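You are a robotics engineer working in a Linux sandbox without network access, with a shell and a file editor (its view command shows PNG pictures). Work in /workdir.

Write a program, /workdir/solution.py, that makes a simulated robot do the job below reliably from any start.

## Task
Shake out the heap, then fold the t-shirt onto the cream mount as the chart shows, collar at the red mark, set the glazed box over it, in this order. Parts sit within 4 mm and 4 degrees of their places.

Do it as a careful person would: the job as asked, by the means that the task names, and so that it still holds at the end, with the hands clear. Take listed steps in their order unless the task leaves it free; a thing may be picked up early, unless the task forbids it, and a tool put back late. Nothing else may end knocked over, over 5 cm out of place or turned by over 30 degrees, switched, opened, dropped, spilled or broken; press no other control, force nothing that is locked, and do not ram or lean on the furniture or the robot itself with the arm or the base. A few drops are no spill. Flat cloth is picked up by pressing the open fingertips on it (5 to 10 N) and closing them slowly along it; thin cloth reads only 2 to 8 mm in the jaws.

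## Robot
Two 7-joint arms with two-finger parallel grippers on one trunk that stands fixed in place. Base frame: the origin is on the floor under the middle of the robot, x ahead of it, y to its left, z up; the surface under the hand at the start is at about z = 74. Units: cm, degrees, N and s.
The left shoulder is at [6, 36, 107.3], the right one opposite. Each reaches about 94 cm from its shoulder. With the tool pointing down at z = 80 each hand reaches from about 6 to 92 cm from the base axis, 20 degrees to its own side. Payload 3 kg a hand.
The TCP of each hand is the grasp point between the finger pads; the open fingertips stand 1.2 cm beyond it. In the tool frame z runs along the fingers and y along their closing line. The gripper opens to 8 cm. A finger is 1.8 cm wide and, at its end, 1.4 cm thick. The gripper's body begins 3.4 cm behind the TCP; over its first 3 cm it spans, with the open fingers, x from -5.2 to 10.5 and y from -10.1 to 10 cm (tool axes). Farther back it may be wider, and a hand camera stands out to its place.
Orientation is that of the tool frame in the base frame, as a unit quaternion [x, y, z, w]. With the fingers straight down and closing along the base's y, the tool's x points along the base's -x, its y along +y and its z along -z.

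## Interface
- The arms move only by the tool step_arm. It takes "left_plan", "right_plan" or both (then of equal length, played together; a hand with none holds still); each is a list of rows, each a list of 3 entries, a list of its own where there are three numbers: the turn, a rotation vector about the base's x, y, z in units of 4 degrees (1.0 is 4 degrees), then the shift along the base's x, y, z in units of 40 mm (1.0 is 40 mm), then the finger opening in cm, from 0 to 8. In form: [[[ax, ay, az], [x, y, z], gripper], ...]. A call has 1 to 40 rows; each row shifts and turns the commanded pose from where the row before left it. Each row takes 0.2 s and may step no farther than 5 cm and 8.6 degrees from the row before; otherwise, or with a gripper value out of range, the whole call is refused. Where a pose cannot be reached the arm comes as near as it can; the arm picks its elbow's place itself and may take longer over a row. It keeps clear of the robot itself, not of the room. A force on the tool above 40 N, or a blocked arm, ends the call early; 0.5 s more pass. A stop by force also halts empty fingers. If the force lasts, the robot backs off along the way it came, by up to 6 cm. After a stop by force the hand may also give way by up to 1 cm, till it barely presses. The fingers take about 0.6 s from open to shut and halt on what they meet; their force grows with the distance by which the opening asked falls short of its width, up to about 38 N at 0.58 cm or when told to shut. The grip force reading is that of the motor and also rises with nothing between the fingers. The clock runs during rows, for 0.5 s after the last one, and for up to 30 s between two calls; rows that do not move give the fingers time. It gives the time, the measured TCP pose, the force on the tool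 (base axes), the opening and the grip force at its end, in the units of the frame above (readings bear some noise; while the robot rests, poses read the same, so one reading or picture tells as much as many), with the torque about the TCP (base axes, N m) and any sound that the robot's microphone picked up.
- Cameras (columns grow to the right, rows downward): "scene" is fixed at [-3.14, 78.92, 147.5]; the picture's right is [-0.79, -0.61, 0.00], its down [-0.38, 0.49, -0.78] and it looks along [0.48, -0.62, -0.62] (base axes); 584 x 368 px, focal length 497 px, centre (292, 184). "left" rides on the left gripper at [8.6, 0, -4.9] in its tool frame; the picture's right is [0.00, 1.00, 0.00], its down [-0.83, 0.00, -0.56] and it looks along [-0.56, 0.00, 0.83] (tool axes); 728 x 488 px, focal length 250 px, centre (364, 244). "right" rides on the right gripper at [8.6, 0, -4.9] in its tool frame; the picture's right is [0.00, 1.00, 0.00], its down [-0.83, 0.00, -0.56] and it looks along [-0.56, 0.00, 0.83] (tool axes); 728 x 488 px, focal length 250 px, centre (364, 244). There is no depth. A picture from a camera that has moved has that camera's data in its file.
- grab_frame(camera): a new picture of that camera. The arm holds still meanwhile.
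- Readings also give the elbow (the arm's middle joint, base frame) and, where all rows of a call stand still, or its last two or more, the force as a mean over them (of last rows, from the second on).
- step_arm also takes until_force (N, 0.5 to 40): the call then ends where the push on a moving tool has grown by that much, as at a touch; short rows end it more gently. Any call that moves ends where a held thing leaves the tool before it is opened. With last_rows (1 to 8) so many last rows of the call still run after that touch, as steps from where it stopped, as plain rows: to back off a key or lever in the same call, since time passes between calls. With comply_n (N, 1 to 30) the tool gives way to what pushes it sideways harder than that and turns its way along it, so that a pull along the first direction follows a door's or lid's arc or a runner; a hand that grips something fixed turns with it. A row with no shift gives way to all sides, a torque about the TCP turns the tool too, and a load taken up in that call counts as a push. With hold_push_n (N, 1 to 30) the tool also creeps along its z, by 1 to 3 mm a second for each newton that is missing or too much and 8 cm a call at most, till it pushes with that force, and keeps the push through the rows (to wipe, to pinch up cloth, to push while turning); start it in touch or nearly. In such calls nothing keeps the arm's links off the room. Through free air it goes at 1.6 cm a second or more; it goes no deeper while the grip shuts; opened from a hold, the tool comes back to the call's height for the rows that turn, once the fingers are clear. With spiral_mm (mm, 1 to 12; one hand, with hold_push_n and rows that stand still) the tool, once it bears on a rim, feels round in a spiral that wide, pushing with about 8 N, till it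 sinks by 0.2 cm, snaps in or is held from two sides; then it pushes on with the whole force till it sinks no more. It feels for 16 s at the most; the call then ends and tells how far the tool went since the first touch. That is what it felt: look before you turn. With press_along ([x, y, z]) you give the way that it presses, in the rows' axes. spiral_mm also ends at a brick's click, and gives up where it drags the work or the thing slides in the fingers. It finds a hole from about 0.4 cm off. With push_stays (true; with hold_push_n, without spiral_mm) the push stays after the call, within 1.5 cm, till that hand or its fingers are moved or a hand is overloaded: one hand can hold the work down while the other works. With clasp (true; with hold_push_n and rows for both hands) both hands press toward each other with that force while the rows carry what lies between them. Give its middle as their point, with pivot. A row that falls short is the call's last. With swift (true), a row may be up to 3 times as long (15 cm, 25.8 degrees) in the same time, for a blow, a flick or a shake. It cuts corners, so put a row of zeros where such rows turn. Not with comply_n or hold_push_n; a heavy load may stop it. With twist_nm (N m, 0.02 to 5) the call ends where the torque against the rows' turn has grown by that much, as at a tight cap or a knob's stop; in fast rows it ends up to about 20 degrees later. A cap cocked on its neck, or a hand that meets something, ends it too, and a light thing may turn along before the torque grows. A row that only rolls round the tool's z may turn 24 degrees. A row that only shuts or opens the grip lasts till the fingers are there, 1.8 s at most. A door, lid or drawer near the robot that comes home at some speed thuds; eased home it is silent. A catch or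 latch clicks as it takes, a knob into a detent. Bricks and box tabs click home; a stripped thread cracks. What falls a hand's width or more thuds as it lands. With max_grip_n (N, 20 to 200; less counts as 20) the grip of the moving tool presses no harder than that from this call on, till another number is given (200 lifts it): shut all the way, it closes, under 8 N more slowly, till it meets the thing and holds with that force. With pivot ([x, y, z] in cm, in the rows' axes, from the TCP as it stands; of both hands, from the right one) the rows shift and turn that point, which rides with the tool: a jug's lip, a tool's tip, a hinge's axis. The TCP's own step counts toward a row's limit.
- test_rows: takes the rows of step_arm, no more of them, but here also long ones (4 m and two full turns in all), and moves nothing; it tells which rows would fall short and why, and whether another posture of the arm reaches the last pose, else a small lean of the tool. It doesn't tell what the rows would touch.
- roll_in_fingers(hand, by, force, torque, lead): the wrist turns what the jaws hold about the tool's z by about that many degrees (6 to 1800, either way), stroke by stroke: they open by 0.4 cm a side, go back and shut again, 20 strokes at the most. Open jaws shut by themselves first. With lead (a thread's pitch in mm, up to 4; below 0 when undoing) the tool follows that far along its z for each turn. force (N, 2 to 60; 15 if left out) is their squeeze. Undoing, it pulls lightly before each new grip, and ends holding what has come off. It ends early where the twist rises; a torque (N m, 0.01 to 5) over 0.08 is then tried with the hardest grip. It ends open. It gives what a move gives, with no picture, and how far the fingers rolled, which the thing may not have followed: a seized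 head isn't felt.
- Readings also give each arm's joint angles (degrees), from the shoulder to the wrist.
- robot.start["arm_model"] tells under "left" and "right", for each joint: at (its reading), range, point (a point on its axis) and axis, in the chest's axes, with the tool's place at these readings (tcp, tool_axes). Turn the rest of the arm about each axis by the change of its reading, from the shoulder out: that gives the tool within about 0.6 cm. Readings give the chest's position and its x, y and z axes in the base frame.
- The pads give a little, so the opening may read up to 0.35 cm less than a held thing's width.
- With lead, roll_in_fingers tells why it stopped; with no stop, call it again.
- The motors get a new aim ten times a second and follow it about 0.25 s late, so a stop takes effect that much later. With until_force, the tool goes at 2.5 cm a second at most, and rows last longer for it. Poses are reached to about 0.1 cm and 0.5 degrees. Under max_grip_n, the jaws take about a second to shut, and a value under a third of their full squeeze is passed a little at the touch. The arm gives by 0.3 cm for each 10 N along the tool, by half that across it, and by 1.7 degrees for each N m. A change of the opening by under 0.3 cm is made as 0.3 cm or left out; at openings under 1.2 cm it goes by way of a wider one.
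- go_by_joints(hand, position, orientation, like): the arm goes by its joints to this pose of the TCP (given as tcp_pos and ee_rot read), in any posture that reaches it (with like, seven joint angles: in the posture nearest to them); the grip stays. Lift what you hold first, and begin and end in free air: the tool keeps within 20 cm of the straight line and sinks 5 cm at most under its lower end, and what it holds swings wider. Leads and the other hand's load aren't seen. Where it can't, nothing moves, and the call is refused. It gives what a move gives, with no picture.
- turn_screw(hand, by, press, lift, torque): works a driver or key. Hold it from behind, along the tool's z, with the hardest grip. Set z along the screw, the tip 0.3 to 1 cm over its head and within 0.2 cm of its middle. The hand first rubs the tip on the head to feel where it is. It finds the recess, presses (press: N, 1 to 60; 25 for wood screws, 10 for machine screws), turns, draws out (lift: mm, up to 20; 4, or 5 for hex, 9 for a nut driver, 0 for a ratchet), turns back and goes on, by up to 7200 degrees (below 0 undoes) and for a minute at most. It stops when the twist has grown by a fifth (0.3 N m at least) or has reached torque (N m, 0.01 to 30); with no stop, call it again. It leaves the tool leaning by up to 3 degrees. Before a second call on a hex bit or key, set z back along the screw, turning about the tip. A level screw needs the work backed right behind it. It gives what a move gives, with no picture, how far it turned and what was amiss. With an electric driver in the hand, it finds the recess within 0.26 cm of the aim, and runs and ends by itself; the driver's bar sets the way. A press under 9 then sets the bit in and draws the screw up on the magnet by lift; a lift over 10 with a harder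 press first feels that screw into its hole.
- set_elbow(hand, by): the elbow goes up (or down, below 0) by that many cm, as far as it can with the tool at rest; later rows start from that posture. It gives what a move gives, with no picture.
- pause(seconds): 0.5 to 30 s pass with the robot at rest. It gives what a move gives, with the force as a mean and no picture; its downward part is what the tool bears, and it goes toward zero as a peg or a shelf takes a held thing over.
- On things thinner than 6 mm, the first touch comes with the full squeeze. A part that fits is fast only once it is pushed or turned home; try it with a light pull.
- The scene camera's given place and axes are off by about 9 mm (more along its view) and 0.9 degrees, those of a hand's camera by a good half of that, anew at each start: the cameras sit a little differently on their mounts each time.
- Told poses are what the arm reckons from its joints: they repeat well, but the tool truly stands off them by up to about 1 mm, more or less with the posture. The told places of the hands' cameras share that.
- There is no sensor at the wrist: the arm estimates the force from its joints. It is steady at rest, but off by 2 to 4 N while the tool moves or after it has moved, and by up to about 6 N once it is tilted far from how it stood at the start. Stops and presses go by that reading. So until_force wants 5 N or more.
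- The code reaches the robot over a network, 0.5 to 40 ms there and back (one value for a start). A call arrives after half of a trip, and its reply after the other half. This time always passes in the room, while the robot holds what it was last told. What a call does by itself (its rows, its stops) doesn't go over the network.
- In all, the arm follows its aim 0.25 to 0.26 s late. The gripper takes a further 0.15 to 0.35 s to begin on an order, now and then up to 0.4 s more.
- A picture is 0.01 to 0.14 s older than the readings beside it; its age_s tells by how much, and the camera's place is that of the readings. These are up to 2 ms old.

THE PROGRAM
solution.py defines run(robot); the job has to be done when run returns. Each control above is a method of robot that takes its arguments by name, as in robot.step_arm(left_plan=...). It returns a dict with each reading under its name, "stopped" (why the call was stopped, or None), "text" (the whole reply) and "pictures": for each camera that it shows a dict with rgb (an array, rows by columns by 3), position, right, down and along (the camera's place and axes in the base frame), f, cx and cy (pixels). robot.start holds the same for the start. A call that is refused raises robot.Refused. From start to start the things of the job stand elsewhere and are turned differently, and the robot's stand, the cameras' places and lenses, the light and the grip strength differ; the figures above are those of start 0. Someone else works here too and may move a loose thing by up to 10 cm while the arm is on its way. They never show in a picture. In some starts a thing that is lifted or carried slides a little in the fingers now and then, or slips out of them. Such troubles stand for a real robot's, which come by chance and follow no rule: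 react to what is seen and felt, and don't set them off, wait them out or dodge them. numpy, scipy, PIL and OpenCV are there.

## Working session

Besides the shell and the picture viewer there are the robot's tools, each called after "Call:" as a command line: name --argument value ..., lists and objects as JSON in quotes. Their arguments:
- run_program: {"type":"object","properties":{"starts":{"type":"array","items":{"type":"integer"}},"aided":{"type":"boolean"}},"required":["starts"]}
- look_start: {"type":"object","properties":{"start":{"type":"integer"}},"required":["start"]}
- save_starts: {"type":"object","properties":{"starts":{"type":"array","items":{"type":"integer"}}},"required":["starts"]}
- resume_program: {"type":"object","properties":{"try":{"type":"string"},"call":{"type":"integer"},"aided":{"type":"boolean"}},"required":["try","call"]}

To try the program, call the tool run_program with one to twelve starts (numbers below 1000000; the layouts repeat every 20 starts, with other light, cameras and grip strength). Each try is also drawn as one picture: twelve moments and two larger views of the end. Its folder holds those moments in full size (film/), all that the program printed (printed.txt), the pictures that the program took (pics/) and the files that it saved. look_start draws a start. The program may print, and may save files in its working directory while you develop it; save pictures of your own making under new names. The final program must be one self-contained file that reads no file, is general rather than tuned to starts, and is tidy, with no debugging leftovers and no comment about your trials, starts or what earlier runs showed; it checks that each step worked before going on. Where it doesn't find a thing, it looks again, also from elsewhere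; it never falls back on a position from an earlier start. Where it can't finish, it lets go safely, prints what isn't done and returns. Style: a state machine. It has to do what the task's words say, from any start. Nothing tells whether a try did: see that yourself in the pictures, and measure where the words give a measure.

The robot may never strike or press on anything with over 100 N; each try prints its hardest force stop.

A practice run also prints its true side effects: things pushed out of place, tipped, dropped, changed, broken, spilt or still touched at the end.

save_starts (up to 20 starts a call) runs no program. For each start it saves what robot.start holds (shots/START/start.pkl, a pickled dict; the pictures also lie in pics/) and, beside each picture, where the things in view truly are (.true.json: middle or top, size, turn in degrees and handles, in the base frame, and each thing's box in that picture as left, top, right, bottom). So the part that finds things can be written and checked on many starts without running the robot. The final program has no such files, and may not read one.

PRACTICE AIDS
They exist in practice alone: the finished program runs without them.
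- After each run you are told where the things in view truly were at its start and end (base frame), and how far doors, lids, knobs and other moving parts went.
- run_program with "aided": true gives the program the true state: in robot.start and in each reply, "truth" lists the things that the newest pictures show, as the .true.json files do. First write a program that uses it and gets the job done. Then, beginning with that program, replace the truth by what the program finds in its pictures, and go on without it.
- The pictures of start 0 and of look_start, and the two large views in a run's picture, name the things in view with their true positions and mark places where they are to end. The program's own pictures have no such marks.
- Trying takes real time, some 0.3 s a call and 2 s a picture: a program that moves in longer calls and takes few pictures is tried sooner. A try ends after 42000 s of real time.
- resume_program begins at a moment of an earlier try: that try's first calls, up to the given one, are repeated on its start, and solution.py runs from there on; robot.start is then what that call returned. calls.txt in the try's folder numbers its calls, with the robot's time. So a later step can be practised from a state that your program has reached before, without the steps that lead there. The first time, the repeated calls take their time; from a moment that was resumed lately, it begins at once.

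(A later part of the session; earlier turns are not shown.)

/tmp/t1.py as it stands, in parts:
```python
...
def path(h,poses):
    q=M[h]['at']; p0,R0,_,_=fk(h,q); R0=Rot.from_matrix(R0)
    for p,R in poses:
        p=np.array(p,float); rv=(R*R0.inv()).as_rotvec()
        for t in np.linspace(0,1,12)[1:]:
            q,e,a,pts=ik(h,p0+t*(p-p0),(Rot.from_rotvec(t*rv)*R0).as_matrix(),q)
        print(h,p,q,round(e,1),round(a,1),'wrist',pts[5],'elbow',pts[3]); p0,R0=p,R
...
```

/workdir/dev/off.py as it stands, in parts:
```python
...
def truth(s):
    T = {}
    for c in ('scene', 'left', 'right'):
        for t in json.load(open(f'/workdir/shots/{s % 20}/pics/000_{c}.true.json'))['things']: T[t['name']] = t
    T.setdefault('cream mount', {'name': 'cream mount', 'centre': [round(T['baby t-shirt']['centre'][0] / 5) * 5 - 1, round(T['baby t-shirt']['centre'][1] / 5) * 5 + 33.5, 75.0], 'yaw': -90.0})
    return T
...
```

```bash
cd /workdir; cat dev/exp1.py; cat dev/exp_k.py dev/see.py dev/m.py dev/pick.py; cat shots/0/*right*.true.json 2>/dev/null | head -c 3000; ls shots/0 shots/0/pics
```

```text
def drag_box(A, robot, c, yaw, route, after):
    best = None
    for k in range(4):
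        n = yaw + 90 * k
        for flip in (0, 180):
            ty = wrap(n + 90 + flip)
            tys = [ty + y - yaw for _, y in route] + [ty]
            cost = max(abs(t - 20) for t in tys) + 0.8 * abs(wrap(n + route[-1][1] - yaw - 180)) * (1 if route[-1][0][0] > 60 else 0) + 0.8 * abs(wrap(n - 180)) * (1 if c[0] > 60 else 0)
            if best is None or cost < best[0]:
                best = (cost, n, ty, 11.8 if k % 2 == 0 else 10.3)
    _, n, ty, d = best
    g = c + d * heading(n)
    A.to({"right": ((g[0], g[1], 96), tool(ty), 4)}).to({"right": ((g[0], g[1], 83), None, 4)}, step=5).to({"right": ((g[0], g[1], 81.2), None, 4)}, step=0.9).wait(1).to({"right": (None, None, 0)}).play()
    for c2, y2 in route:
        c1, y1 = c, yaw
        k = max(1, math.ceil(np.linalg.norm((c2 - c1)[:2]) / 2.5), math.ceil(abs(y2 - y1) / 7))
        for t in np.arange(1, k + 1) / k:
            a = (y2 - y1) * t
            g = c1 + t * (c2 - c1) + d * heading(n + a)
            A.row({"right": ((g[0], g[1], 81.3), tool(ty + a), 0)})
        n += y2 - y1; ty += y2 - y1; c, yaw = c2, y2
    A.play(); A.rd("box dragged", "right")
    A.to({"right": (None, None, 3)}).to({"right": (A.pos["right"] + [0, 0, 5], None, 3)}, step=3)
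    A.to({"right": after}).play()
    box = thing(robot.grab_frame(camera="right"), "glazed")
    if box:
        return np.array(box["centre"]), wrap(box["yaw"] + 90, 180)


def sled(A, robot, m, c, yaw, alpha):
    def pose(pivot, a, yw):
        R = about(UP, yw) * about([1, 0, 0], a)
        return pivot + R.apply([0, 21.2, 7.15]), R * DOWN, 0
    p0 = c + 10.9 * heading(yaw - 90); p0[2] = 74
    g, q, _ = pose(p0, 0, yaw)
    A.to({"left": (g + [0, 0, 12], q, 4)}).to({"left": (g + [0, 0, 2], q, 4)}, step=4).to({"left": (g, q, 4)}, step=0.7).wait(1).to({"left": (None, None, 0)}).play(); A.rd("sled grip", "left")
    for a in np.linspace(0, alpha, 9)[1:]:
        A.row({"left": pose(p0, a, yaw)})
    A.play(); A.rd("tilted", "left"); print(thing(robot.grab_frame(camera="left"), "glazed"))
    edge = m[1] - 11.1
    p1 = np.array([m[0], edge - 5, 74])
    k = math.ceil(np.linalg.norm(p1 - p0) / 1.6)
    for t in np.arange(1, k + 1) / k:
        A.row({"left": pose(p0 + t * (p1 - p0), alpha, yaw * (1 - t))})
    if not A.play(): return
    A.rd("before ramp", "left"); print(thing(robot.grab_frame(camera="left"), "glazed")); robot.grab_frame(camera="right")
    for y in np.linspace(edge - 5, edge + 0.35, 12)[1:]:
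        A.row({"left": pose(np.array([m[0], y, 74 + np.clip(0.9 - (edge - y) * math.tan(math.radians(alpha)), 0, 0.9)]), alpha, 0)})
    if not A.play(): return
    A.rd("on ramp", "left"); print(thing(robot.grab_frame(camera="left"), "glazed")); robot.grab_frame(camera="right")
    for a in list(np.linspace(alpha, 3, 7)[1:]) + [2, 1.2, 0.6, 0]:
        A.row({"left": pose(np.array([m[0], edge + 0.25, 74.9]), a, 0)})
    if not A.play(): return
    A.rd("lowered", "left"); print(thing(robot.grab_frame(camera="left"), "glazed")); robot.grab_frame(camera="right")
    A.to({"left": (None, None, 3.5)}).to({"left": (A.pos["left"] + [0, 0, 5], None, None)}, step=2.5).to({"left": ((m[0] + 3, m[1], 106), tool(0, 34), 8)}).play()
    print(thing(robot.grab_frame(camera="left"), "glazed"), m)


def to_plane(pic, uv, z):
    uv = np.asarray(uv, float)
    d = np.outer((uv[:, 0] - pic["cx"]) / pic["f"], pic["right"]) + np.outer((uv[:, 1] - pic["cy"]) / pic["f"], pic["down"]) + pic["along"]
    return pic["position"] + d * ((z - pic["position"][2]) / d[:, 2])[:, None]


VARIANTS = {"A": (0, 4.0, 1.5), "B": (90, 5.0, 2.5), "C": (0, 3.0, 3.0), "D": (90, 3.0, 3.0), "E": (90, 7.0, 2.0)}
YAW0 = {"left": -60, "right": 60}


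class Cloth:
    def __init__(self, A, robot, m, variant):
        self.A, self.robot, self.m, self.variant = A, robot, m, variant
        self.t0 = time.time()

    def snap(self, *cams):
        T = None
        for c in cams:
            T = thing(self.robot.grab_frame(camera=c), "shirt") or T
        if T:
            self.T = T
            self.C = np.array(T["own_corners"]); self.neck = np.array(T["neck"]); self.mid = np.array(T["centre"])
            print("   [%d] corners %s neck %s open %s top %s" % (time.time() - self.t0, T["own_corners"], T["neck"], T["lies_open"], T["top_z"]))

    def pinch(self, spots, near=None):
        """spots: hand -> (tip, outward angle, variant)"""
        A = self.A
        goal = {}
        for h, (tip, out, v) in spots.items():
            turn, width, inset = VARIANTS[v]
            p = np.asarray(tip, float) - inset * heading(out)
            goal[h] = (p, tool(wrap(out + 90 + turn, 180, YAW0[h] if near is None else near[h])), width)
        A.to({h: ((p[0], p[1], 84), q, w) for h, (p, q, w) in goal.items()})
        A.to({h: ((p[0], p[1], 77.5), q, w) for h, (p, q, w) in goal.items()}, step=3.5)
        A.to({h: ((p[0], p[1], 76.1), q, w) for h, (p, q, w) in goal.items()}, step=1.5).play()
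        A.rd("above", *goal)
        for h in goal: self.robot.grab_frame(camera=h)
        A.to({h: (None, None, None) for h in goal}, rows=3).to({h: (None, None, 0) for h in goal}, rows=5, ramp=True).wait(1)
        try:
            A.play(hold_push_n=7)
        except self.robot.Refused as e:
            print("refused", e)
            for h, (p, q, w) in goal.items():
                A.gap[h] = w
            for h in goal:
                A.to({h: (None, None, None)}, rows=3).to({h: (None, None, 0)}, rows=5, ramp=True).wait(1).play(hold_push_n=7)
        A.rd("pinched " + "".join(v for _, _, v in spots.values()), *goal)
        self.snap(*goal)
        return all(A.state[h + "_finger_gap"] > 0.05 for h in goal)

    def shake(self, hands):
        A = self.A
        for d in (5, -10, 10, -5):
            A.row({h: (A.pos[h] + [0, 0, d], None, None) for h in hands})
        A.wait(1)

    def look_pose(self, h, y):
        return (np.array([self.m[0] - 4, y, 98]), tool(-90 if h == "left" else 90), 6)

    def trail(self, h, other, y0, low, other_y):
        """h lifts, shakes, and lays the shirt from y0 toward its own side"""
        A = self.A
        x = self.m[0] - 4; sgn = 1 if h == "left" else -1
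        q = tool(-90 * sgn)
        A.to({h: (A.pos[h] + [0, 0, 8], None, 0), other: (A.pos[other] + [0, 0, 8 if A.pos[other][2] < 90 else 0], None, None)}, step=4)
        A.to({h: ((x, y0, 123), tool(-90 * sgn, -35), 0), other: self.look_pose(other, y0 - sgn * 30)}, step=7)
        if not A.play(): return False
        A.rd("hang", h); self.snap(other, "scene")
        self.shake([h])
        if not A.play(): return False
        A.rd("shaken", h); self.snap(other)
        length = A.pos[h][2] - self.C[:, 2].min()
        print("   length", length)
        A.to({h: ((x, y0, 75 + length), None, 0)}, step=6)
        A.to({h: ((x, y0 + sgn * (length - low + 4), 74 + low), q, 0), other: self.look_pose(other, other_y)}, step=6)
        if not A.play(): return False
        A.rd("trailed", h); self.snap(other, h)
        return True

    def far_corner(self, h):
        i = np.argmax(np.linalg.norm(self.C[:, :2] - self.A.pos[h][:2], axis=1))
        return i, self.C[i], angle_of(self.C[i] - self.mid)

    def spread(self, span, drop, yc, x_far):
        A = self.A
        A.to({h: (A.pos[h] + [0, 0, 6], None, 0) for h in HANDS}, step=3)
        pose = lambda x, z, w=span: {h: ((x, yc + s * w / 2, z), tool(-90 * s), 0) for h, s in zip(HANDS, (1, -1))}
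        A.to(pose(x_far - 6, 74 + drop + 10), step=7)
        if not A.play(): return False
        A.rd("spread %.1f" % span, *HANDS); self.snap("left", "right", "scene")
        self.shake(HANDS)
        if not A.play(): return False
        A.rd("shaken", *HANDS); self.snap("scene")
        drop = A.pos["left"][2] - min(self.C[:, 2].min(), self.neck[2]); print("   drop", drop)
        A.to(pose(x_far, 74 + drop + 2), step=5)
        A.to(pose(max(x_far - drop - 1, self.m[0] - 21.5), 77), step=4.5)
        if not A.play(): return False
        A.rd("laid", *HANDS)
        return True

    def let_go(self, hands, yc):
        A = self.A
        A.to({h: (None, None, 3.5) for h in hands})
        A.to({h: (A.pos[h] + [0, 0, 7], None, None) for h in hands}, step=3.5)
        if len(hands) == 2:
            A.to({"left": ((self.m[0] - 6, yc + 14, 106), tool(0, 20), 8), "right": ((self.m[0] - 6, yc - 14, 106), tool(0, 20), 8)})
        else:
            A.to({h: ((self.m[0] - 10, A.pos[h][1], 102), tool(0, 10), 8) for h in hands})
        A.play(); A.rd("let go"); self.snap(*hands)

    def frame(self):
        o = self.C[:2].mean(0); u = self.neck - o; u[2] = 0; L = np.linalg.norm(u); u /= L
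        return o, u, np.cross(UP, u), L

    def fold(self, spots, origin, normal, roll, near):
        A = self.A
        if not self.pinch(spots, near): return False
        start = {h: (A.pos[h].copy(), A.rot[h]) for h in spots}
        axis = np.cross(normal, UP)
        n = max(8, int(max(np.dot(p - origin, normal) for p, _ in start.values()) * 1.0))
        for t in np.arange(1, n + 1) / n:
            g = {}
            for h, (p, q) in start.items():
                r = np.dot(p - origin, normal)
                g[h] = (p + normal * r * (math.cos(math.pi * t) - 1) + UP * (0.8 * r * math.sin(math.pi * t) + (1.2 + roll / 45) * min(1, 3 * t)), about(axis, roll * t) * q, 0)
            A.row(g)
        ok = A.play(); A.rd("folded", *spots); self.snap(*spots, "scene")
        return ok


def run(robot):
    A = Arms(robot)
    s = start_no()
    A.to({"left": ((48, 48, 108), tool(0, 34), 8), "right": ((50, -8, 110), tool(0, 25), 8)}).play()
    box = thing(robot.grab_frame(camera="right"), "glazed")
    r = robot.grab_frame(camera="left")
    m = np.array(thing(r, "cream")["centre"]); heap = thing(r, "shirt")
    c = np.array(box["centre"]); yaw = wrap(box["yaw"] + 90, 180)
    if s in (12, 16, 23):
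        hc = heap["centre"]
        A.to({"left": ((hc[0], hc[1], 90), tool(0), 6)}).to({"left": ((hc[0], hc[1], 77.5), None, 6)}, step=4).to({"left": (None, None, 0)})
        A.to({"left": ((hc[0], hc[1], 103), None, 0)}).to({"left": ((m[0] + 27, m[1] + 8, 103), None, 0)}).to({"left": ((m[0] + 27, m[1] + 8, 86), None, 0)}).to({"left": (None, None, 6)})
        A.to({"left": ((m[0], m[1], 108), None, 6)}).play(); A.rd("heap away"); t0 = time.time()
        for _ in range(4):
            robot.pause(seconds=1); print("pause took", time.time() - t0); t0 = time.time()
        c, yaw = drag_box(A, robot, c, yaw, [(m + [-2, -70, 0], yaw), (m + [-2, -71, 0], 0), (m + [-1, -52, 0], 0)], ((m[0] - 4, m[1] - 72, 100), tool(80, -10), 8))
        sled(A, robot, m, c, yaw, {12: 18, 16: 14, 23: 22}[s])
        return
    v = {0: "B", 1: "B", 6: "B", 8: "E", 2: "E", 9: "A", 11: "C", 4: "D", 13: "A"}[s]
    K = Cloth(A, robot, m, v)
    yc = m[1] - 52 if m[1] < 60 else 10
    drag_box(A, robot, c, yaw, [(m + [-2, -70, 0], yaw), (m + [-2, -71, 0], 0), (m + [-2, -73.5, 0], 0), (m + [27.5, -73.5, 0], 0)], K.look_pose("right", yc - 22))
    K.snap("right", "left")
    x_far = m[0] + 11
    # first pinch
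    hc = np.array(heap["centre"])
    if s in (0, 1, 6, 8):
        tip, out = hc, 0
        A.to({"left": ((hc[0], hc[1], 90), tool(-60), 3)}).to({"left": ((hc[0], hc[1], 77.5), None, 3)}, step=4).to({"left": (None, None, 0)}).play(); A.rd("heap", "left")
    else:
        cs = np.array(heap["corners"]); cs = cs[cs[:, 0] < m[0] + 8]
        tip = cs[np.argmax(np.linalg.norm((cs - hc)[:, :2], axis=1))]
        A.to({"left": ((hc[0], hc[1], 96), None, 5)})
        if not K.pinch({"left": (tip, angle_of(tip - hc), "B")}): return
    if not K.trail("left", "right", yc - 2, 12, yc - 18): return
    i1, tip, out = K.far_corner("left"); print("corner", i1)
    if not K.pinch({"right": (tip, out, v)}):
        A.to({"right": (A.pos["right"] + [0, 0, 3], None, 5)})
        if not K.pinch({"right": (K.C[i1], out, "B")}): return
    A.to({"left": (None, None, 4)})
    if not K.trail("right", "left", yc + 18, 5, yc + 32): return
    i2, tip, out = K.far_corner("right"); print("corner", i2)
    if not K.pinch({"left": (tip, out, v)}):
        A.to({"left": (A.pos["left"] + [0, 0, 3], None, 5)})
        if not K.pinch({"left": (K.C[i2], out, "B")}): return
    span = np.linalg.norm(A.pos["left"] - A.pos["right"]) + 1
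    if not K.spread(span, 28, yc, x_far): return
    held = {"right": i1, "left": i2}
    sleeves = [h for h in HANDS if held[h] >= 2]
    if len(sleeves) == 1:
        keep = sleeves[0]; free = "left" if keep == "right" else "right"
        K.let_go([free], yc)
        tip = K.C[5 - held[keep]]
        if not K.pinch({free: (tip, angle_of(tip - K.mid), v)}): return
        span = max(np.linalg.norm(A.pos["left"] - A.pos["right"]), 33)
        if not K.spread(span, 30, yc, x_far + 1): return
    K.let_go(HANDS, yc)
    if s in (0, 1, 2, 9, 4, 11) or K.T["lies_open"] < 0.8:
        hem = sorted(K.C[:2], key=lambda p: -p[1]); along = angle_of(hem[0] - hem[1])
        up = angle_of(hem[0] + hem[1] - 2 * K.mid)
        if not K.pinch({"left": (hem[0], up + wrap(along - up) / 2, v), "right": (hem[1], up + wrap(along + 180 - up) / 2, v)}, {"left": -45, "right": 45}): return
        span = max(np.linalg.norm(A.pos["left"] - A.pos["right"]), 21)
        if not K.spread(span, 36, yc, x_far + 2): return
        K.let_go(HANDS, yc)
    if K.T["lies_open"] < 0.7: return
    roll = 35 if s in (0, 2, 4, 6, 1) else 0
    o, u, w, L = K.frame()
    for side in (1, -1):
        n = w * np.sign(w[1]) * side
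        hem = max(K.C[:2], key=lambda p: np.dot(p - o, n)); sl = max(K.C[2:], key=lambda p: np.dot(p - o, n))
        pts = sorted([hem + 2.5 * u, sl - 2.5 * u - 1.0 * n], key=lambda p: -p[0])
        own, other = ("left", "right") if side == 1 else ("right", "left")
        fv = "C" if v in "CD" or s == 1 else "A"
        if not K.fold({own: (pts[0], angle_of(n), fv), other: (pts[1], angle_of(n), fv)}, o + 7.3 * n, n, roll, {"left": 0, "right": 0}): return
        K.let_go(HANDS, yc)
    # far end toward the robot
    n = u * np.sign(u[0]); mid = o + u * L / 2; wl = w * np.sign(w[1])
    end = mid + n * (L / 2 - (1.0 if u[0] > 0 else 0))
    if not K.fold({"left": (end + 6 * wl, angle_of(n), fv), "right": (end - 6 * wl, angle_of(n), fv)}, mid, n, roll, {"left": -90, "right": 90}): return
    K.let_go(HANDS, yc)
def seq(robot, name, wps, step=4.5):
    A = Arms(robot)
    marks = []
    for l, r in wps:
        A.to({"left": (l[0], l[1], 2), "right": (r[0], r[1], 2)}, step=14 if not marks else 9, turn=30 if not marks else 22)
        marks.append(len(A.rows["left"]))
    try:
        r = robot.test_rows(left_plan=A.rows["left"][:40], right_plan=A.rows["right"][:40])
        print(name, marks, "::", r["text"][:420].replace("\n", " "))
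    except robot.Refused as e:
        print(name, "refused", e)


def run(robot):
    print("wall", time.time() % 10000, os.getcwd())
    A = Arms(robot)
    A.to({"left": ((45, 20, 108), tool(-90), 4), "right": ((45, -12, 108), tool(90), 4)}).play()
    robot.start = A.state
    P = lambda x, y, z, *t: ((x, y, z), tool(*t))
    if start_no() == 0:
        for sep in (20, 16, 13, 11):
            for ph in (0, 10, 20):
                seq(robot, f"pair sep{sep} pitch{ph}", [(P(42, 15, 76, -90, -ph), P(42, -15, 76, 90, -ph)), (P(42, sep / 2, 76, -90, -ph), P(42, -sep / 2, 76, 90, -ph))])
        for sep in (30, 27, 24, 22):
            seq(robot, f"B pair sep{sep}", [(P(50, 18, 76, 0), P(50, -18, 76, 0)), (P(50, sep / 2, 76, 0), P(50, -sep / 2, 76, 0))])
        for x in (28, 24, 20, 16):
            for y in (8, 13, 18):
                seq(robot, f"near x{x} y{y}", [(P(42, y + 2, 76, -90), P(42, -y - 2, 76, 90)), (P(x, y + 2, 76, -90), P(x, -y - 2, 76, 90))])
    else:
        for mx in (44, 54):
            for y0, y1 in ((-19, 15), (-9, 25)):
                for sense in (-1, 1):
                    for inward in (0, 1):
                        def pair(c, a):
                            d = 11.5 * heading(90 + a)
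                            ly, ry = -90 + a, 90 + a
                            if inward and sense < 0: ly += 180
                            if inward and sense > 0: ry -= 180
                            return ((np.array(c) + d, tool(ly)), (np.array(c) - d, tool(ry)))
                        xc = mx - 4
                        seq(robot, f"lay mx{mx} y{y0} sense{sense} inward{inward}", [pair((xc, 3, 108), 0), pair((xc, 0, 108), 45 * sense), pair((xc, y0, 108), 90 * sense), pair((xc, y1, 77), 90 * sense), pair((xc, y1, 108), 90 * sense), pair((xc, y0, 77), 90 * sense)])
    time.sleep(20)
    print("wall", time.time() % 10000)
"""see.py run/pic ... : top-down views with the shape, hem and fit drawn"""
import sys; sys.path.insert(0,'/workdir/dev')
from off import *
C=core()
def draw(path, far=None, z=74.4, folds={}):
    v=C.View(pic(path),np.zeros(6)); g=C.FINE
    s=int(path.split('start')[1].split('/')[0]); T=truth(s); m=T['cream mount']['centre']
    t=time.time(); S=C.Shape(v,z,far or m[0]+16); t1=time.time()
    col,ins=v.sample(C.at(g.points,z)); im=(col*ins[...,None]).clip(0,255).astype(np.uint8)
    K=2; im=cv2.resize(im,None,fx=K,fy=K)
    P=lambda p: tuple(np.round(((np.asarray(p)-g.origin)/g.cell+0.5)*K-0.5).astype(int)[::-1].tolist())
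    for p in S.outline: cv2.circle(im,P(p),0,(255,0,255))
    h=S.hem(); t2=time.time()
    if h:
        for p,d in h[0]: cv2.arrowedLine(im,P(p),P(p+3*C.heading(d)),(255,0,0),2)
    for p,d in S.ends(): cv2.arrowedLine(im,P(p),P(p+3*C.heading(d)),(0,255,255),1)
    fr,short,mis=C.fit_shirt(S,folds)
    if max(mis)<3:
        pts=[(short,12.3),(29,12.3),(33,4.2),(32,0),(33,-4.2),(29,-12.3),(short,-12.3)]
        cv2.polylines(im,[np.array([P(fr.world(p)) for p in pts])],True,(0,0,255),1)
    print(path,'area %.0f star %.1f whole %d hem %s fit yaw %.1f short %.1f mis %s t %.2f %.2f %.2f'%(S.area,S.star,S.whole,h and round(C.norm(h[0][0][0]-h[0][1][0]),1),fr.yaw,short,np.round(mis,1),t1-t,t2-t1,time.time()-t2))
    r0,c0=P((m[0]-27,S.centre[1]-24))[::-1]; c0=max(c0,0)
    out=np.ascontiguousarray(im[r0:r0+460,c0:c0+480][::-1,::-1]); out=cv2.resize(out,None,fx=.8,fy=.8,interpolation=cv2.INTER_AREA)
    cv2.putText(out,path.replace('/pics',''),(3,12),0,0.4,(255,255,255)); return out
if __name__=='__main__':
    ims=[]
    for a in sys.argv[2:]:
        r,ps=a.split(':')
        for p in ps.split(','): ims.append(draw(sorted(glob.glob(f'/workdir/runs/{r}/pics/{p}*.png'))[0].replace('/workdir/runs/','').replace('.png','')))
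    montage(ims,int(sys.argv[1]))
#!/usr/bin/env python3
"""montage: m.py RUNPREFIX [cols] [scale] [filters...]"""
import sys, glob, os
from PIL import Image, ImageDraw
d = sorted(glob.glob(f'/workdir/runs/{sys.argv[1]}*'))[-1]
cols = int(sys.argv[2]) if len(sys.argv) > 2 else 3
sc = float(sys.argv[3]) if len(sys.argv) > 3 else 0.7
fs = sorted(f for f in glob.glob(d + '/pics/*.png') if not os.path.basename(f).startswith('000'))
if len(sys.argv) > 4:
    a = sys.argv[4:]
    if ':' in a[0]:
        lo, hi = a[0].split(':'); fs = fs[int(lo) if lo else None:int(hi) if hi else None]
    else:
        fs = [f for f in sorted(glob.glob(d + '/pics/*.png') + glob.glob(d + '/*.png')+ glob.glob(d + '/*.jpg')) if any(k in os.path.basename(f) for k in a)]
w, h = int(728 * sc), int(488 * sc)
W = Image.new('RGB', (w * cols, h * ((len(fs) + cols - 1) // cols)))
for i, f in enumerate(fs):
    im = Image.open(f).convert('RGB')
    if 'left' in f or 'right' in f: im = im.rotate(180)
    k = min(w / im.width, h / im.height)
    im = im.resize((int(im.width * k), int(im.height * k)), Image.LANCZOS)
    ImageDraw.Draw(im).text((3, 3), os.path.basename(f), fill=(255, 0, 255))
    W.paste(im, ((i % cols) * w, (i // cols) * h))
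W.save('/workdir/pics/t.png'); print(d, len(fs))
#!/usr/bin/env python3
"""pick.py cols scale run:pic ... -> pics/t.png"""
import sys, glob, os
from PIL import Image, ImageDraw
cols, sc = int(sys.argv[1]), float(sys.argv[2])
fs = []
for a in sys.argv[3:]:
    r, ps = a.split(':')
    for p in ps.split(','):
        fs += sorted(glob.glob(f'/workdir/runs/{r}/pics/{p}*.png') + glob.glob(f'/workdir/runs/{r}/{p}*.jpg'))[:1]
w, h = int(728 * sc), int(488 * sc)
W = Image.new('RGB', (w * cols, h * ((len(fs) + cols - 1) // cols)))
for i, f in enumerate(fs):
    im = Image.open(f).convert('RGB')
    if f.endswith(('left.png', 'right.png')): im = im.rotate(180)
    k = min(w / im.width, h / im.height)
    im = im.resize((int(im.width * k), int(im.height * k)), Image.LANCZOS)
    ImageDraw.Draw(im).text((3, 3), f.split('/')[3] + ' ' + os.path.basename(f), fill=(255, 0, 255))
    W.paste(im, ((i % cols) * w, (i // cols) * h))
W.save('/workdir/pics/t.png')
shots/0:
pics
start.pkl

shots/0/pics:
000_left.json
000_left.png
000_left.true.json
000_right.json
000_right.png
000_right.true.json
000_scene.json
000_scene.png
000_scene.true.json
```

View /workdir/start0/pics/000_scene.png

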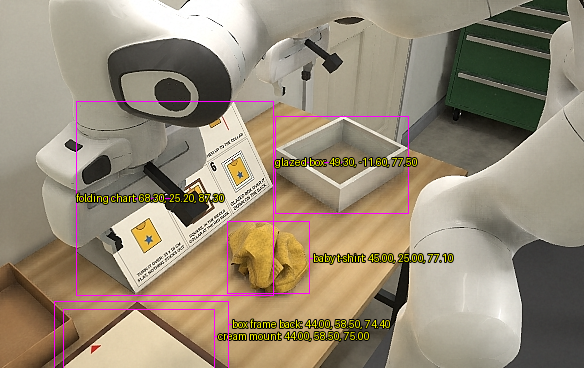

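```bash
cd /workdir; for s in 0 9 13; do echo == $s; cut -c1-230 runs/006_start$s/printed.txt | grep -v "^   \[" | head -50; done; ls runs/006_start9/pics | grep png | tr '\n' ' '
```

```text
== 0
t=10.7 box dragged | r [59.8, -15.02, 81.24] F [-1.0, -0.3, 1.0] gap 1.20 grip 38
t=17.6 heap | l [44.99, 25.0, 77.55] F [0.7, -0.5, 1.4] gap 0.46 grip 38
t=19.9 hang | l [40.02, 4.55, 123.06] F [1.9, 0.3, -0.2] gap 0.44 grip 38
t=21.5 shaken | l [40.02, 4.49, 123.02] F [0.8, 0.0, -0.1] gap 0.44 grip 38
   length 21.700000000000003
t=24.4 trailed | l [40.04, 18.11, 86.05] F [0.1, -0.8, -0.9] gap 0.44 grip 38
corner 0
t=27.0 above | r [40.94, 0.45, 76.1] F [-0.8, 0.3, 0.2] gap 5.00 grip 0
t=31.9 pinched B | r [40.91, 0.5, 75.44] F [-0.7, -0.8, 6.8] gap 0.42 grip 38
t=35.6 hang | r [40.02, 24.35, 122.74] F [-1.8, -0.6, -1.2] gap 0.42 grip 38
t=38.0 shaken | r [39.98, 24.41, 122.75] F [0.1, 0.4, -0.6] gap 0.42 grip 38
   length 35.0
t=41.5 trailed | r [40.01, -9.53, 78.69] F [-0.8, -1.2, -0.3] gap 0.42 grip 38
corner 2
t=43.2 above | l [39.82, 21.66, 76.1] F [0.6, 0.0, 0.9] gap 5.04 grip 0
t=46.2 pinched B | l [39.98, 21.61, 75.9] F [-1.1, -1.4, 7.1] gap 0.84 grip 27
t=48.3 spread 32.2 | l [48.84, 22.63, 111.76] F [1.7, -2.0, -0.4] gap 0.82 grip 26 | r [49.06, -9.68, 112.05] F [-1.8, -0.1, 0.8] gap 0.42 grip 38
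t=50.6 shaken | l [48.86, 22.62, 111.76] F [0.0, -1.1, -0.8] gap 0.82 grip 26 | r [48.98, -9.68, 111.93] F [-1.0, -0.3, -1.4] gap 0.42 grip 38
   drop 16.299999999999997
t=53.4 laid | l [37.56, 22.63, 76.75] F [-0.2, -1.8, 0.8] gap 0.82 grip 26 | r [37.67, -9.76, 76.97] F [0.1, 0.4, 1.0] gap 0.42 grip 38
t=56.3 let go
t=58.2 above | r [50.37, 9.15, 76.06] F [-0.8, 0.8, 0.0] gap 5.00 grip 0
t=62.2 pinched B | r [50.52, 9.09, 75.61] F [-0.7, -0.9, 7.9] gap 0.34 grip 38
   stopped: stopped in row 8 (left hand): the force on the tool passed its limit at 54 N (the readings are from after the stop); the commanded pose is now the measured one
== 9
t=10.0 box dragged | r [64.64, -9.9, 81.33] F [1.1, -1.0, -0.3] gap 1.20 grip 31
t=17.0 above | l [46.62, 36.8, 76.11] F [1.2, 1.2, -1.4] gap 5.01 grip 0
t=25.1 pinched B | l [46.65, 36.84, 75.45] F [0.7, -0.2, 5.8] gap 0.40 grip 21
t=27.5 hang | l [44.9, 8.05, 122.67] F [0.5, 0.7, -0.5] gap 0.39 grip 21
t=29.0 shaken | l [44.9, 7.97, 122.72] F [1.7, 0.4, -0.5] gap 0.39 grip 21
   length 35.2
t=32.3 trailed | l [44.9, 35.2, 85.62] F [0.3, -0.3, -1.5] gap 0.39 grip 21
corner 2
t=34.4 above | r [45.45, 8.01, 76.13] F [0.6, 0.3, 1.2] gap 3.99 grip 0
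t=42.5 pinched A | r [45.53, 8.07, 75.58] F [0.9, -0.1, 7.1] gap 0.79 grip 7
   OFF right 0.51 0.3 [ 45.  28. 123.] [53.8, 18.4, 1.8, 82.0, 23.4, 51.9, -44.6] 
t=46.2 hang | r [44.91, 27.84, 122.52] F [-0.6, 0.4, 0.5] gap 0.75 grip 7
t=48.4 shaken | r [44.93, 28.0, 122.45] F [-0.8, 0.4, 2.0] gap 0.75 grip 7
   length 31.819999999999993
t=51.7 trailed | r [44.97, -2.55, 79.09] F [0.5, -0.8, -0.1] gap 0.75 grip 6
corner 3
t=53.9 above | l [49.28, 24.75, 76.0] F [1.7, 0.0, -1.6] gap 3.99 grip 0
t=56.4 pinched A | l [49.4, 24.71, 75.44] F [0.1, -0.9, 5.6] gap 0.33 grip 32
t=58.3 spread 28.9 | l [53.86, 24.51, 111.62] F [1.1, -0.8, -0.7] gap 0.31 grip 31 | r [54.06, -4.44, 111.98] F [0.0, 1.5, -0.4] gap 0.75 grip 7
t=60.6 shaken | l [53.9, 24.48, 111.64] F [-0.6, -0.7, -1.9] gap 0.31 grip 31 | r [54.06, -4.54, 111.83] F [1.6, 0.9, 1.1] gap 0.75 grip 7
   drop 22.0
t=64.0 laid | l [36.85, 24.48, 76.69] F [0.7, 1.6, -0.5] gap 0.31 grip 31 | r [36.96, -4.51, 76.92] F [0.2, 2.0, 0.0] gap 0.77 grip 6
t=67.0 let go
t=69.0 above | l [53.82, 14.73, 75.82] F [-1.1, 1.1, -0.7] gap 4.00 grip 0 | r [49.07, -7.3, 75.99] F [0.1, -0.5, 0.1] gap 3.96 grip 0
t=71.7 pinched AA | l [53.81, 14.59, 75.41] F [-0.6, -3.2, 6.3] gap 0.25 grip 28 | r [49.07, -7.08, 75.35] F [-0.4, 2.2, 8.2] gap 0.38 grip 26
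t=73.8 spread 22.2 | l [56.05, 21.2, 119.61] F [1.0, -0.9, -2.0] gap 0.25 grip 27 | r [55.94, -1.36, 119.75] F [2.7, 2.8, -0.3] gap 0.36 grip 27
t=76.1 shaken | l [55.94, 21.24, 119.59] F [0.5, -1.0, -1.9] gap 0.25 grip 27 | r [55.99, -1.28, 119.61] F [0.4, 0.4, 0.7] gap 0.36 grip 26
   drop 31.400000000000006
t=80.3 laid | l [29.59, 21.29, 76.69] F [-0.3, -0.9, -2.3] gap 0.25 grip 28 | r [29.52, -1.29, 76.67] F [0.0, 1.4, 0.6] gap 0.36 grip 26
   OFF right 29.34 91.6 [ 43.  -4. 106.] [66.5, 14.2, -8.9, 151.8, 7.4, 14.1, -39.2] 
   OFF left 29.99 91.3 [ 43.  24. 106.] [-7.5, 6.1, 25.3, 171.8, -50.0, 3.8, -22.0] 
t=82.5 let go
   stopped: stopped in row 5 (left hand): the arm was blocked (arm near the other arm); the commanded pose is now the measured one
t=83.9 above | l [39.4, 22.86, 81.38] F [0.5, 1.1, -2.1] gap 4.06 grip 0 | r [30.16, 8.67, 81.95] F [0.0, 0.8, 0.2] gap 3.96 grip 0
t=87.4 pinched AA | l [39.39, 22.73, 79.27] F [0.4, 0.6, -0.2] gap 0.00 grip 24 | r [30.22, 8.48, 79.34] F [0.0, -1.0, -0.8] gap 0.00 grip 22
== 13
t=10.1 box dragged | r [69.73, -15.03, 81.38] F [0.8, -0.7, 0.3] gap 1.20 grip 21
t=15.8 above | l [58.39, 18.16, 76.12] F [-0.4, -0.2, 0.1] gap 5.00 grip 0
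t=19.4 pinched B | l [58.51, 18.18, 75.45] F [-0.3, -1.2, 6.1] gap 0.44 grip 21
t=21.9 hang | l [49.85, 4.52, 122.67] F [-1.1, 1.5, -1.2] gap 0.44 grip 21
t=23.5 shaken | l [49.86, 4.51, 122.7] F [0.4, 1.4, 0.7] gap 0.44 grip 21
   length 37.3
t=26.7 trailed | l [49.88, 33.69, 85.67] F [-1.0, 0.6, -1.4] gap 0.44 grip 21
corner 1
t=29.6 above | r [55.07, 8.6, 76.12] F [-0.1, 0.6, -0.2] gap 3.99 grip 0
t=32.2 pinched A | r [55.15, 8.78, 75.46] F [1.2, 2.6, 6.8] gap 0.40 grip 21
t=35.3 hang | r [49.92, 24.36, 122.56] F [-0.5, 1.0, 0.1] gap 0.36 grip 21
t=36.9 shaken | r [49.92, 24.39, 122.52] F [-0.5, 0.2, -0.2] gap 0.36 grip 21
   length 37.599999999999994
t=40.5 trailed | r [49.98, -12.15, 78.57] F [0.2, 0.6, 1.4] gap 0.36 grip 21
corner 3
t=43.1 above | l [45.3, 18.5, 76.02] F [-1.0, 0.1, 1.3] gap 4.03 grip 0
t=53.5 pinched A | l [45.46, 18.42, 75.64] F [0.5, -0.8, 6.9] gap 0.86 grip 2
t=55.7 spread 32.1 | l [58.86, 22.57, 111.77] F [-1.2, -2.1, -1.6] gap 0.47 grip 18 | r [59.02, -9.55, 112.08] F [-1.0, 1.8, 1.2] gap 0.36 grip 21
t=58.1 shaken | l [58.84, 22.6, 111.72] F [-0.9, -1.7, -0.3] gap 0.47 grip 18 | r [59.09, -9.59, 111.9] F [0.2, 2.3, 0.8] gap 0.36 grip 21
   drop 21.700000000000003
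t=60.9 laid | l [42.15, 22.61, 76.65] F [0.2, -1.5, 0.8] gap 0.47 grip 18 | r [42.33, -9.62, 76.8] F [1.7, 1.2, 0.6] gap 0.36 grip 21
t=63.8 let go
t=65.9 above | r [60.33, 6.6, 75.95] F [1.4, 0.5, 1.1] gap 4.01 grip 0
t=69.7 pinched A | r [60.36, 6.6, 75.46] F [-0.3, -0.4, 8.0] gap 0.29 grip 21
   OFF right 0.66 0.5 [ 60. -10. 114.] [2.8, 7.3, 24.7, 100.5, -2.7, 72.7, -61.7] 
   OFF left 0.55 0.5 [ 60.  23. 114.] [-38.0, -1.4, 51.4, 109.0, 1.6, 71.8, -77.4] 
t=72.0 spread 33.0 | l [59.99, 22.5, 114.22] F [-2.8, -13.5, -1.4] gap 0.47 grip 18 | r [59.7, -9.53, 113.65] F [1.0, 12.9, 1.2] gap 0.30 grip 21
t=73.7 shaken | l [59.98, 22.52, 114.17] F [-0.3, -11.7, -1.2] gap 0.47 grip 19 | r [59.75, -9.5, 113.61] F [-0.7, 12.8, 1.1] gap 0.30 grip 21
   drop 26.92
t=76.7 laid | l [38.37, 23.16, 76.87] F [0.4, -16.9, 0.3] gap 0.47 grip 18 | r [38.39, -10.04, 77.15] F [0.8, 14.9, 1.4] gap 0.30 grip 21
   OFF left 0.53 0.7 [ 48.   20.5 106. ] [-55.9, -14.4, 69.1, 123.2, 17.1, 83.3, 5.3] 
t=80.1 let go
   OFF right 0.62 0.7 [51.5 -1.9 76.1] [19.9, 36.2, 14.8, 120.2, -19.2, 26.5, 32.5] 
t=83.1 above | l [62.06, 18.11, 76.08] F [-0.9, -0.5, -0.7] gap 4.01 grip 0 | r [51.72, -2.42, 76.18] F [0.6, -1.0, 1.5] gap 4.01 grip 0
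t=87.1 pinched AA | l [62.09, 17.99, 75.46] F [-3.2, -1.2, 6.8] gap 0.27 grip 19 | r [51.73, -2.3, 75.46] F [0.7, 1.3, 6.8] gap 0.30 grip 19
t=90.2 spread 22.8 | l [60.98, 17.96, 119.64] F [-0.8, -1.2, -1.7] gap 0.27 grip 19 | r [60.94, -4.94, 119.54] F [-0.8, 1.6, 0.3] gap 0.29 grip 18
t=92.1 shaken | l [60.95, 17.99, 119.74] F [0.2, -2.1, -0.6] gap 0.27 grip 18 | r [60.93, -4.97, 119.57] F [0.9, 1.3, 2.2] gap 0.29 grip 18
   drop 33.0
t=95.4 laid | l [32.86, 18.0, 76.64] F [-0.3, -1.7, -1.9] gap 0.27 grip 19 | r [32.95, -5.01, 76.54] F [1.4, 1.1, 0.3] gap 0.29 grip 18
t=99.7 let go
   OFF right 16.64 7.6 [33.9 16.3 76.1] [18.6, 19.4, 34.3, 124.0, -6.9, 44.3, 58.1] 
   OFF left 13.28 7.0 [51.6 17.4 76.1] [124.7, -30.4, -105.8, 135.4, -36.2, 47.4, 43.1] 
t=103.5 above | l [50.8, 18.67, 89.29] F [-0.1, 19.6, 5.5] gap 3.97 grip 0 | r [38.36, 8.29, 89.97] F [-1.0, -19.7, -3.5] gap 3.97 grip 0
t=106.3 pinched AA | l [50.67, 18.6, 87.95] F [0.2, 15.1, -0.3] gap 0.00 grip 15 | r [38.2, 8.42, 88.36] F [-1.8, -15.7, 1.1] gap 0.00 grip 15
000_left.png 000_right.png 000_scene.png 002_right.png 003_left.png 008_right.png 009_right.png 010_left.png 013_left.png 016_left.png 018_right.png 019_scene.png 021_right.png 023_right.png 024_left.png 027_right.png 030_right.png 032_left.png 033_scene.png 035_left.png 038_left.png 039_right.png 041_left.png 043_left.png 046_left.png 047_right.png 048_scene.png 050_scene.png 054_left.png 055_right.png 057_left.png 058_right.png 060_left.png 061_right.png 064_left.png 065_right.png 066_scene.png 068_scene.png 072_left.png 073_right.png 075_left.png 076_right.png 078_left.png 079_right.png 
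```

```bash
cd /workdir; python3 dev/m.py 006_start9 6 0.36 3:
```

```text
/workdir/runs/006_start9 38
```

View /workdir/pics/t.png

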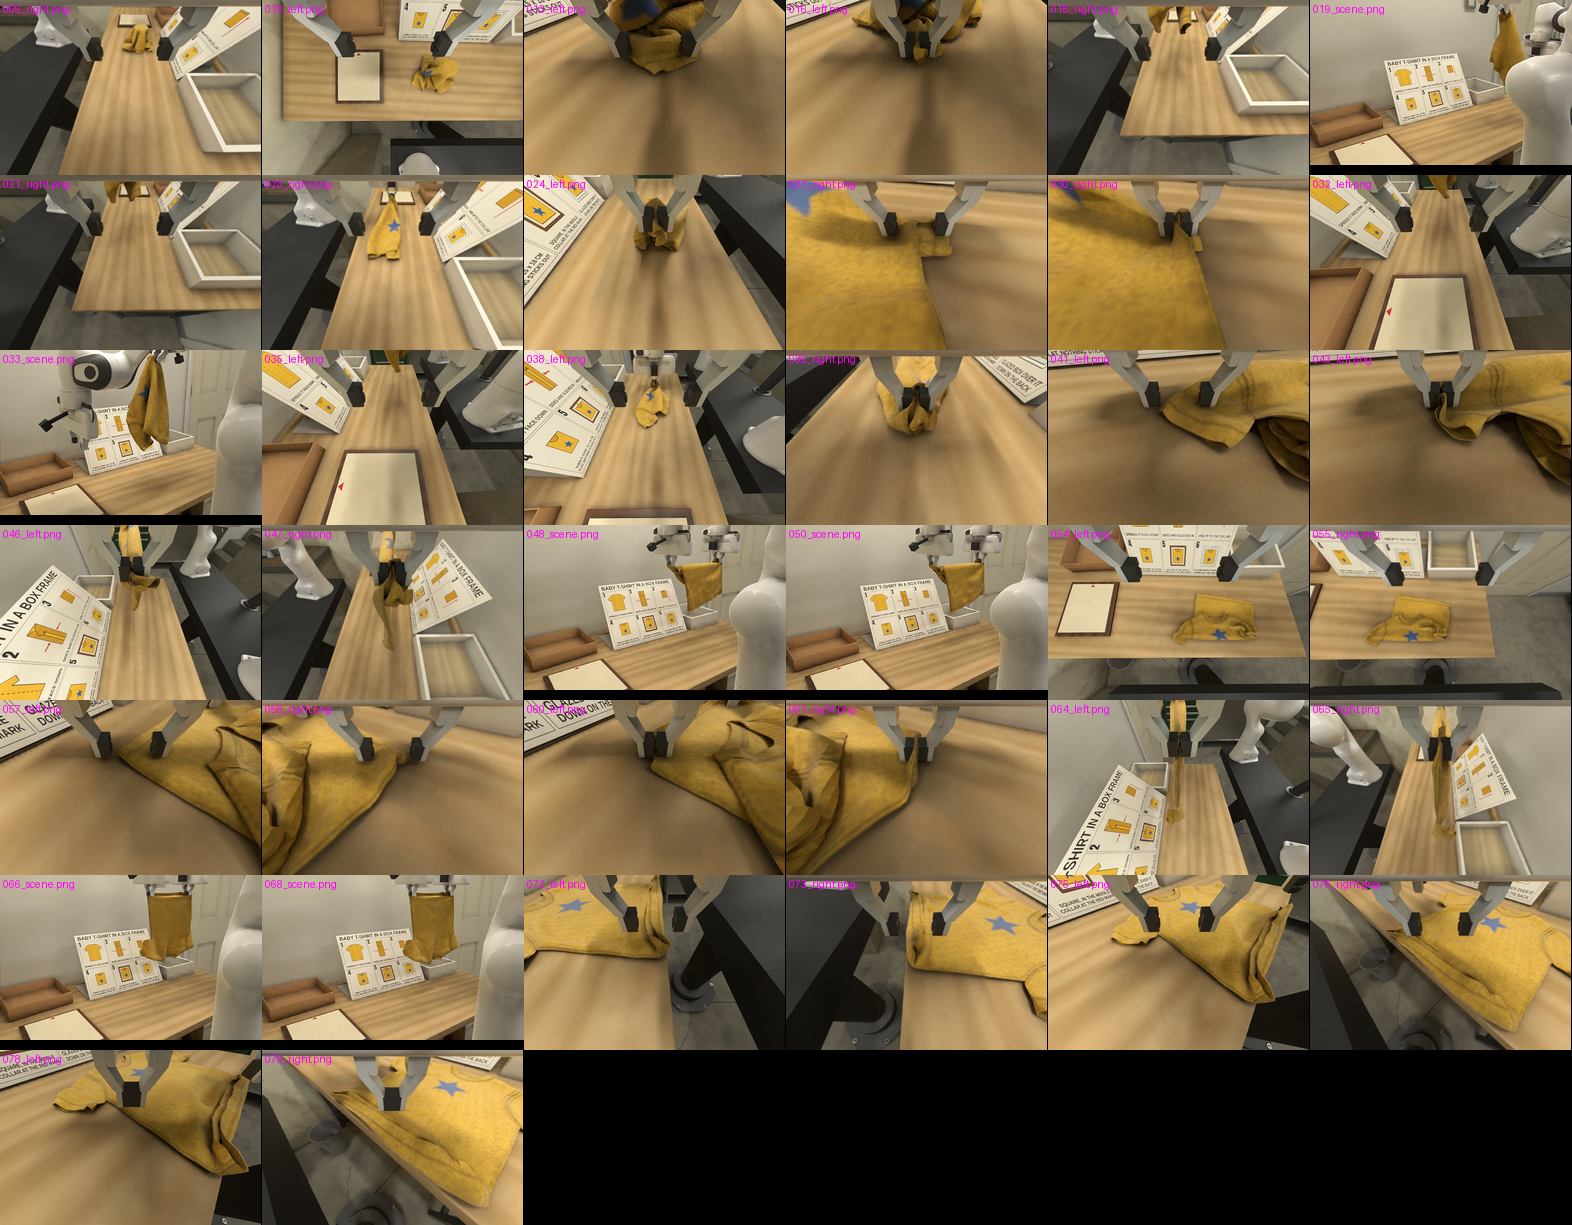

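```bash
cd /workdir; python3 - <<'E'
import sys; sys.path.insert(0,'dev')
from off import *
for s in range(20):
    T=truth(s); m=np.array(T['cream mount']['centre']); 
    c=next((t for n,t in T.items() if 'chart' in n),None); h=next((t for n,t in T.items() if 'shirt' in n),None)
    print(s, m[:2], 'depth %.1f right edge y %.1f yaw %s'%(c['centre'][0]-9.65-m[0]+21, c['centre'][1]-21, c['yaw']) if c else None, h and h['centre'])
print(h)
E
cat dev/off.py; grep -h "^SW" runs/01[01]_start0/log.txt | head -50 | cut -c1-120 | awk 'NR%3==1'
```

```text
0 [44.  58.5] depth 35.6 right edge y 4.2 yaw -90.0 [45.0, 25.0, 77.1]
1 [44.  58.5] depth 39.6 right edge y 1.3 yaw -93.0 [44.9, 26.0, 77.2]
2 [49.  63.5] depth 35.6 right edge y 5.8 yaw -89.0 [49.9, 31.0, 77.2]
3 [44.  58.5] depth 38.4 right edge y 0.0 yaw -91.0 [45.0, 25.0, 77.1]
4 [44.  58.5] depth 38.9 right edge y 2.9 yaw -87.0 [45.0, 25.0, 77.1]
5 [44.  58.5] depth 38.9 right edge y 3.3 yaw -86.0 [44.9, 26.0, 77.2]
6 [44.  58.5] None [45.1, 24.0, 77.2]
7 [44.  58.5] depth 33.4 right edge y 2.2 yaw -90.0 [44.9, 26.0, 77.2]
8 [54.  68.5] depth 40.0 right edge y 14.8 yaw -91.0 [55.1, 35.0, 77.1]
9 [49.  63.5] depth 37.2 right edge y 2.9 yaw -92.0 [50.1, 29.0, 77.2]
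10 [44.  58.5] depth 38.9 right edge y 2.4 yaw -94.0 [44.9, 25.0, 77.1]
11 [44.  63.5] depth 40.4 right edge y 7.3 yaw -90.0 [45.1, 30.0, 77.1]
12 [49.  58.5] depth 38.5 right edge y -1.7 yaw -87.0 [50.1, 25.0, 77.1]
13 [54.  58.5] depth 39.2 right edge y 1.3 yaw -86.0 [54.9, 26.0, 77.2]
14 [49.  63.5] depth 37.6 right edge y 10.3 yaw -94.0 [50.0, 30.0, 77.1]
15 [44.  58.5] depth 40.9 right edge y 4.0 yaw -90.0 [44.9, 25.0, 77.1]
16 [44.  68.5] depth 40.4 right edge y 14.3 yaw -89.0 [44.9, 36.0, 77.2]
17 [44.  58.5] depth 36.4 right edge y 0.1 yaw -91.0 [45.0, 25.1, 77.1]
18 [49.  63.5] depth 38.9 right edge y 10.1 yaw -89.0 [50.1, 29.0, 77.2]
19 [49.  58.5] depth 39.8 right edge y 5.0 yaw -88.0 [50.0, 25.0, 77.1]
{'name': 'baby t-shirt', 'centre': [50.0, 25.0, 77.1], 'corners': [[41.4, 29.4, 74.7], [42.3, 19.7, 74.2], [55.8, 18.9, 74.7], [59.3, 25.4, 76.2]], 'top_z': 83.1, 'own_corners': [[46.8, 22.7, 74.1], [45.0, 29.7, 74.1], [46.1, 31.1, 74.1], [56.4, 20.1, 74.1]], 'lies_open': 0.21, 'neck': [50.3, 29.2, 77.8], 'box': [458, 83, 607, 236]}
"""offline helpers"""
import sys, json, glob, os, time
import numpy as np, cv2
from PIL import Image
def core():
    ns = {'__name__': 'core'}
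    import types
    m = types.ModuleType('core'); sys.modules['core'] = m
    exec(compile(''.join(open(f).read() for f in sorted(glob.glob('/workdir/src/*.py'))), 'core', 'exec'), m.__dict__)
    return m
def pic(path):
    if not path.startswith('/'): path = '/workdir/runs/' + path
    d = json.load(open(path.replace('.png', '') + '.json'))
    d = {k: np.array(v) if isinstance(v, list) else v for k, v in d.items()}
    d['rgb'] = np.array(Image.open(path.replace('.png', '') + '.png').convert('RGB'))
    return d
def truth(s):
    T = {}
    for c in ('scene', 'left', 'right'):
        for t in json.load(open(f'/workdir/shots/{s % 20}/pics/000_{c}.true.json'))['things']: T[t['name']] = t
    T.setdefault('cream mount', {'name': 'cream mount', 'centre': [round(T['baby t-shirt']['centre'][0] / 5) * 5 - 1, round(T['baby t-shirt']['centre'][1] / 5) * 5 + 33.5, 75.0], 'yaw': -90.0})
    return T
def montage(ims, cols, out='/workdir/pics/t.png'):
    h = max(i.shape[0] for i in ims); w = max(i.shape[1] for i in ims)
    W = np.zeros((h * ((len(ims) + cols - 1) // cols), w * cols, 3), np.uint8)
    for k, i in enumerate(ims):
        W[(k // cols) * h:(k // cols) * h + i.shape[0], (k % cols) * w:(k % cols) * w + i.shape[1]] = i
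    Image.fromarray(W).save(out)
```

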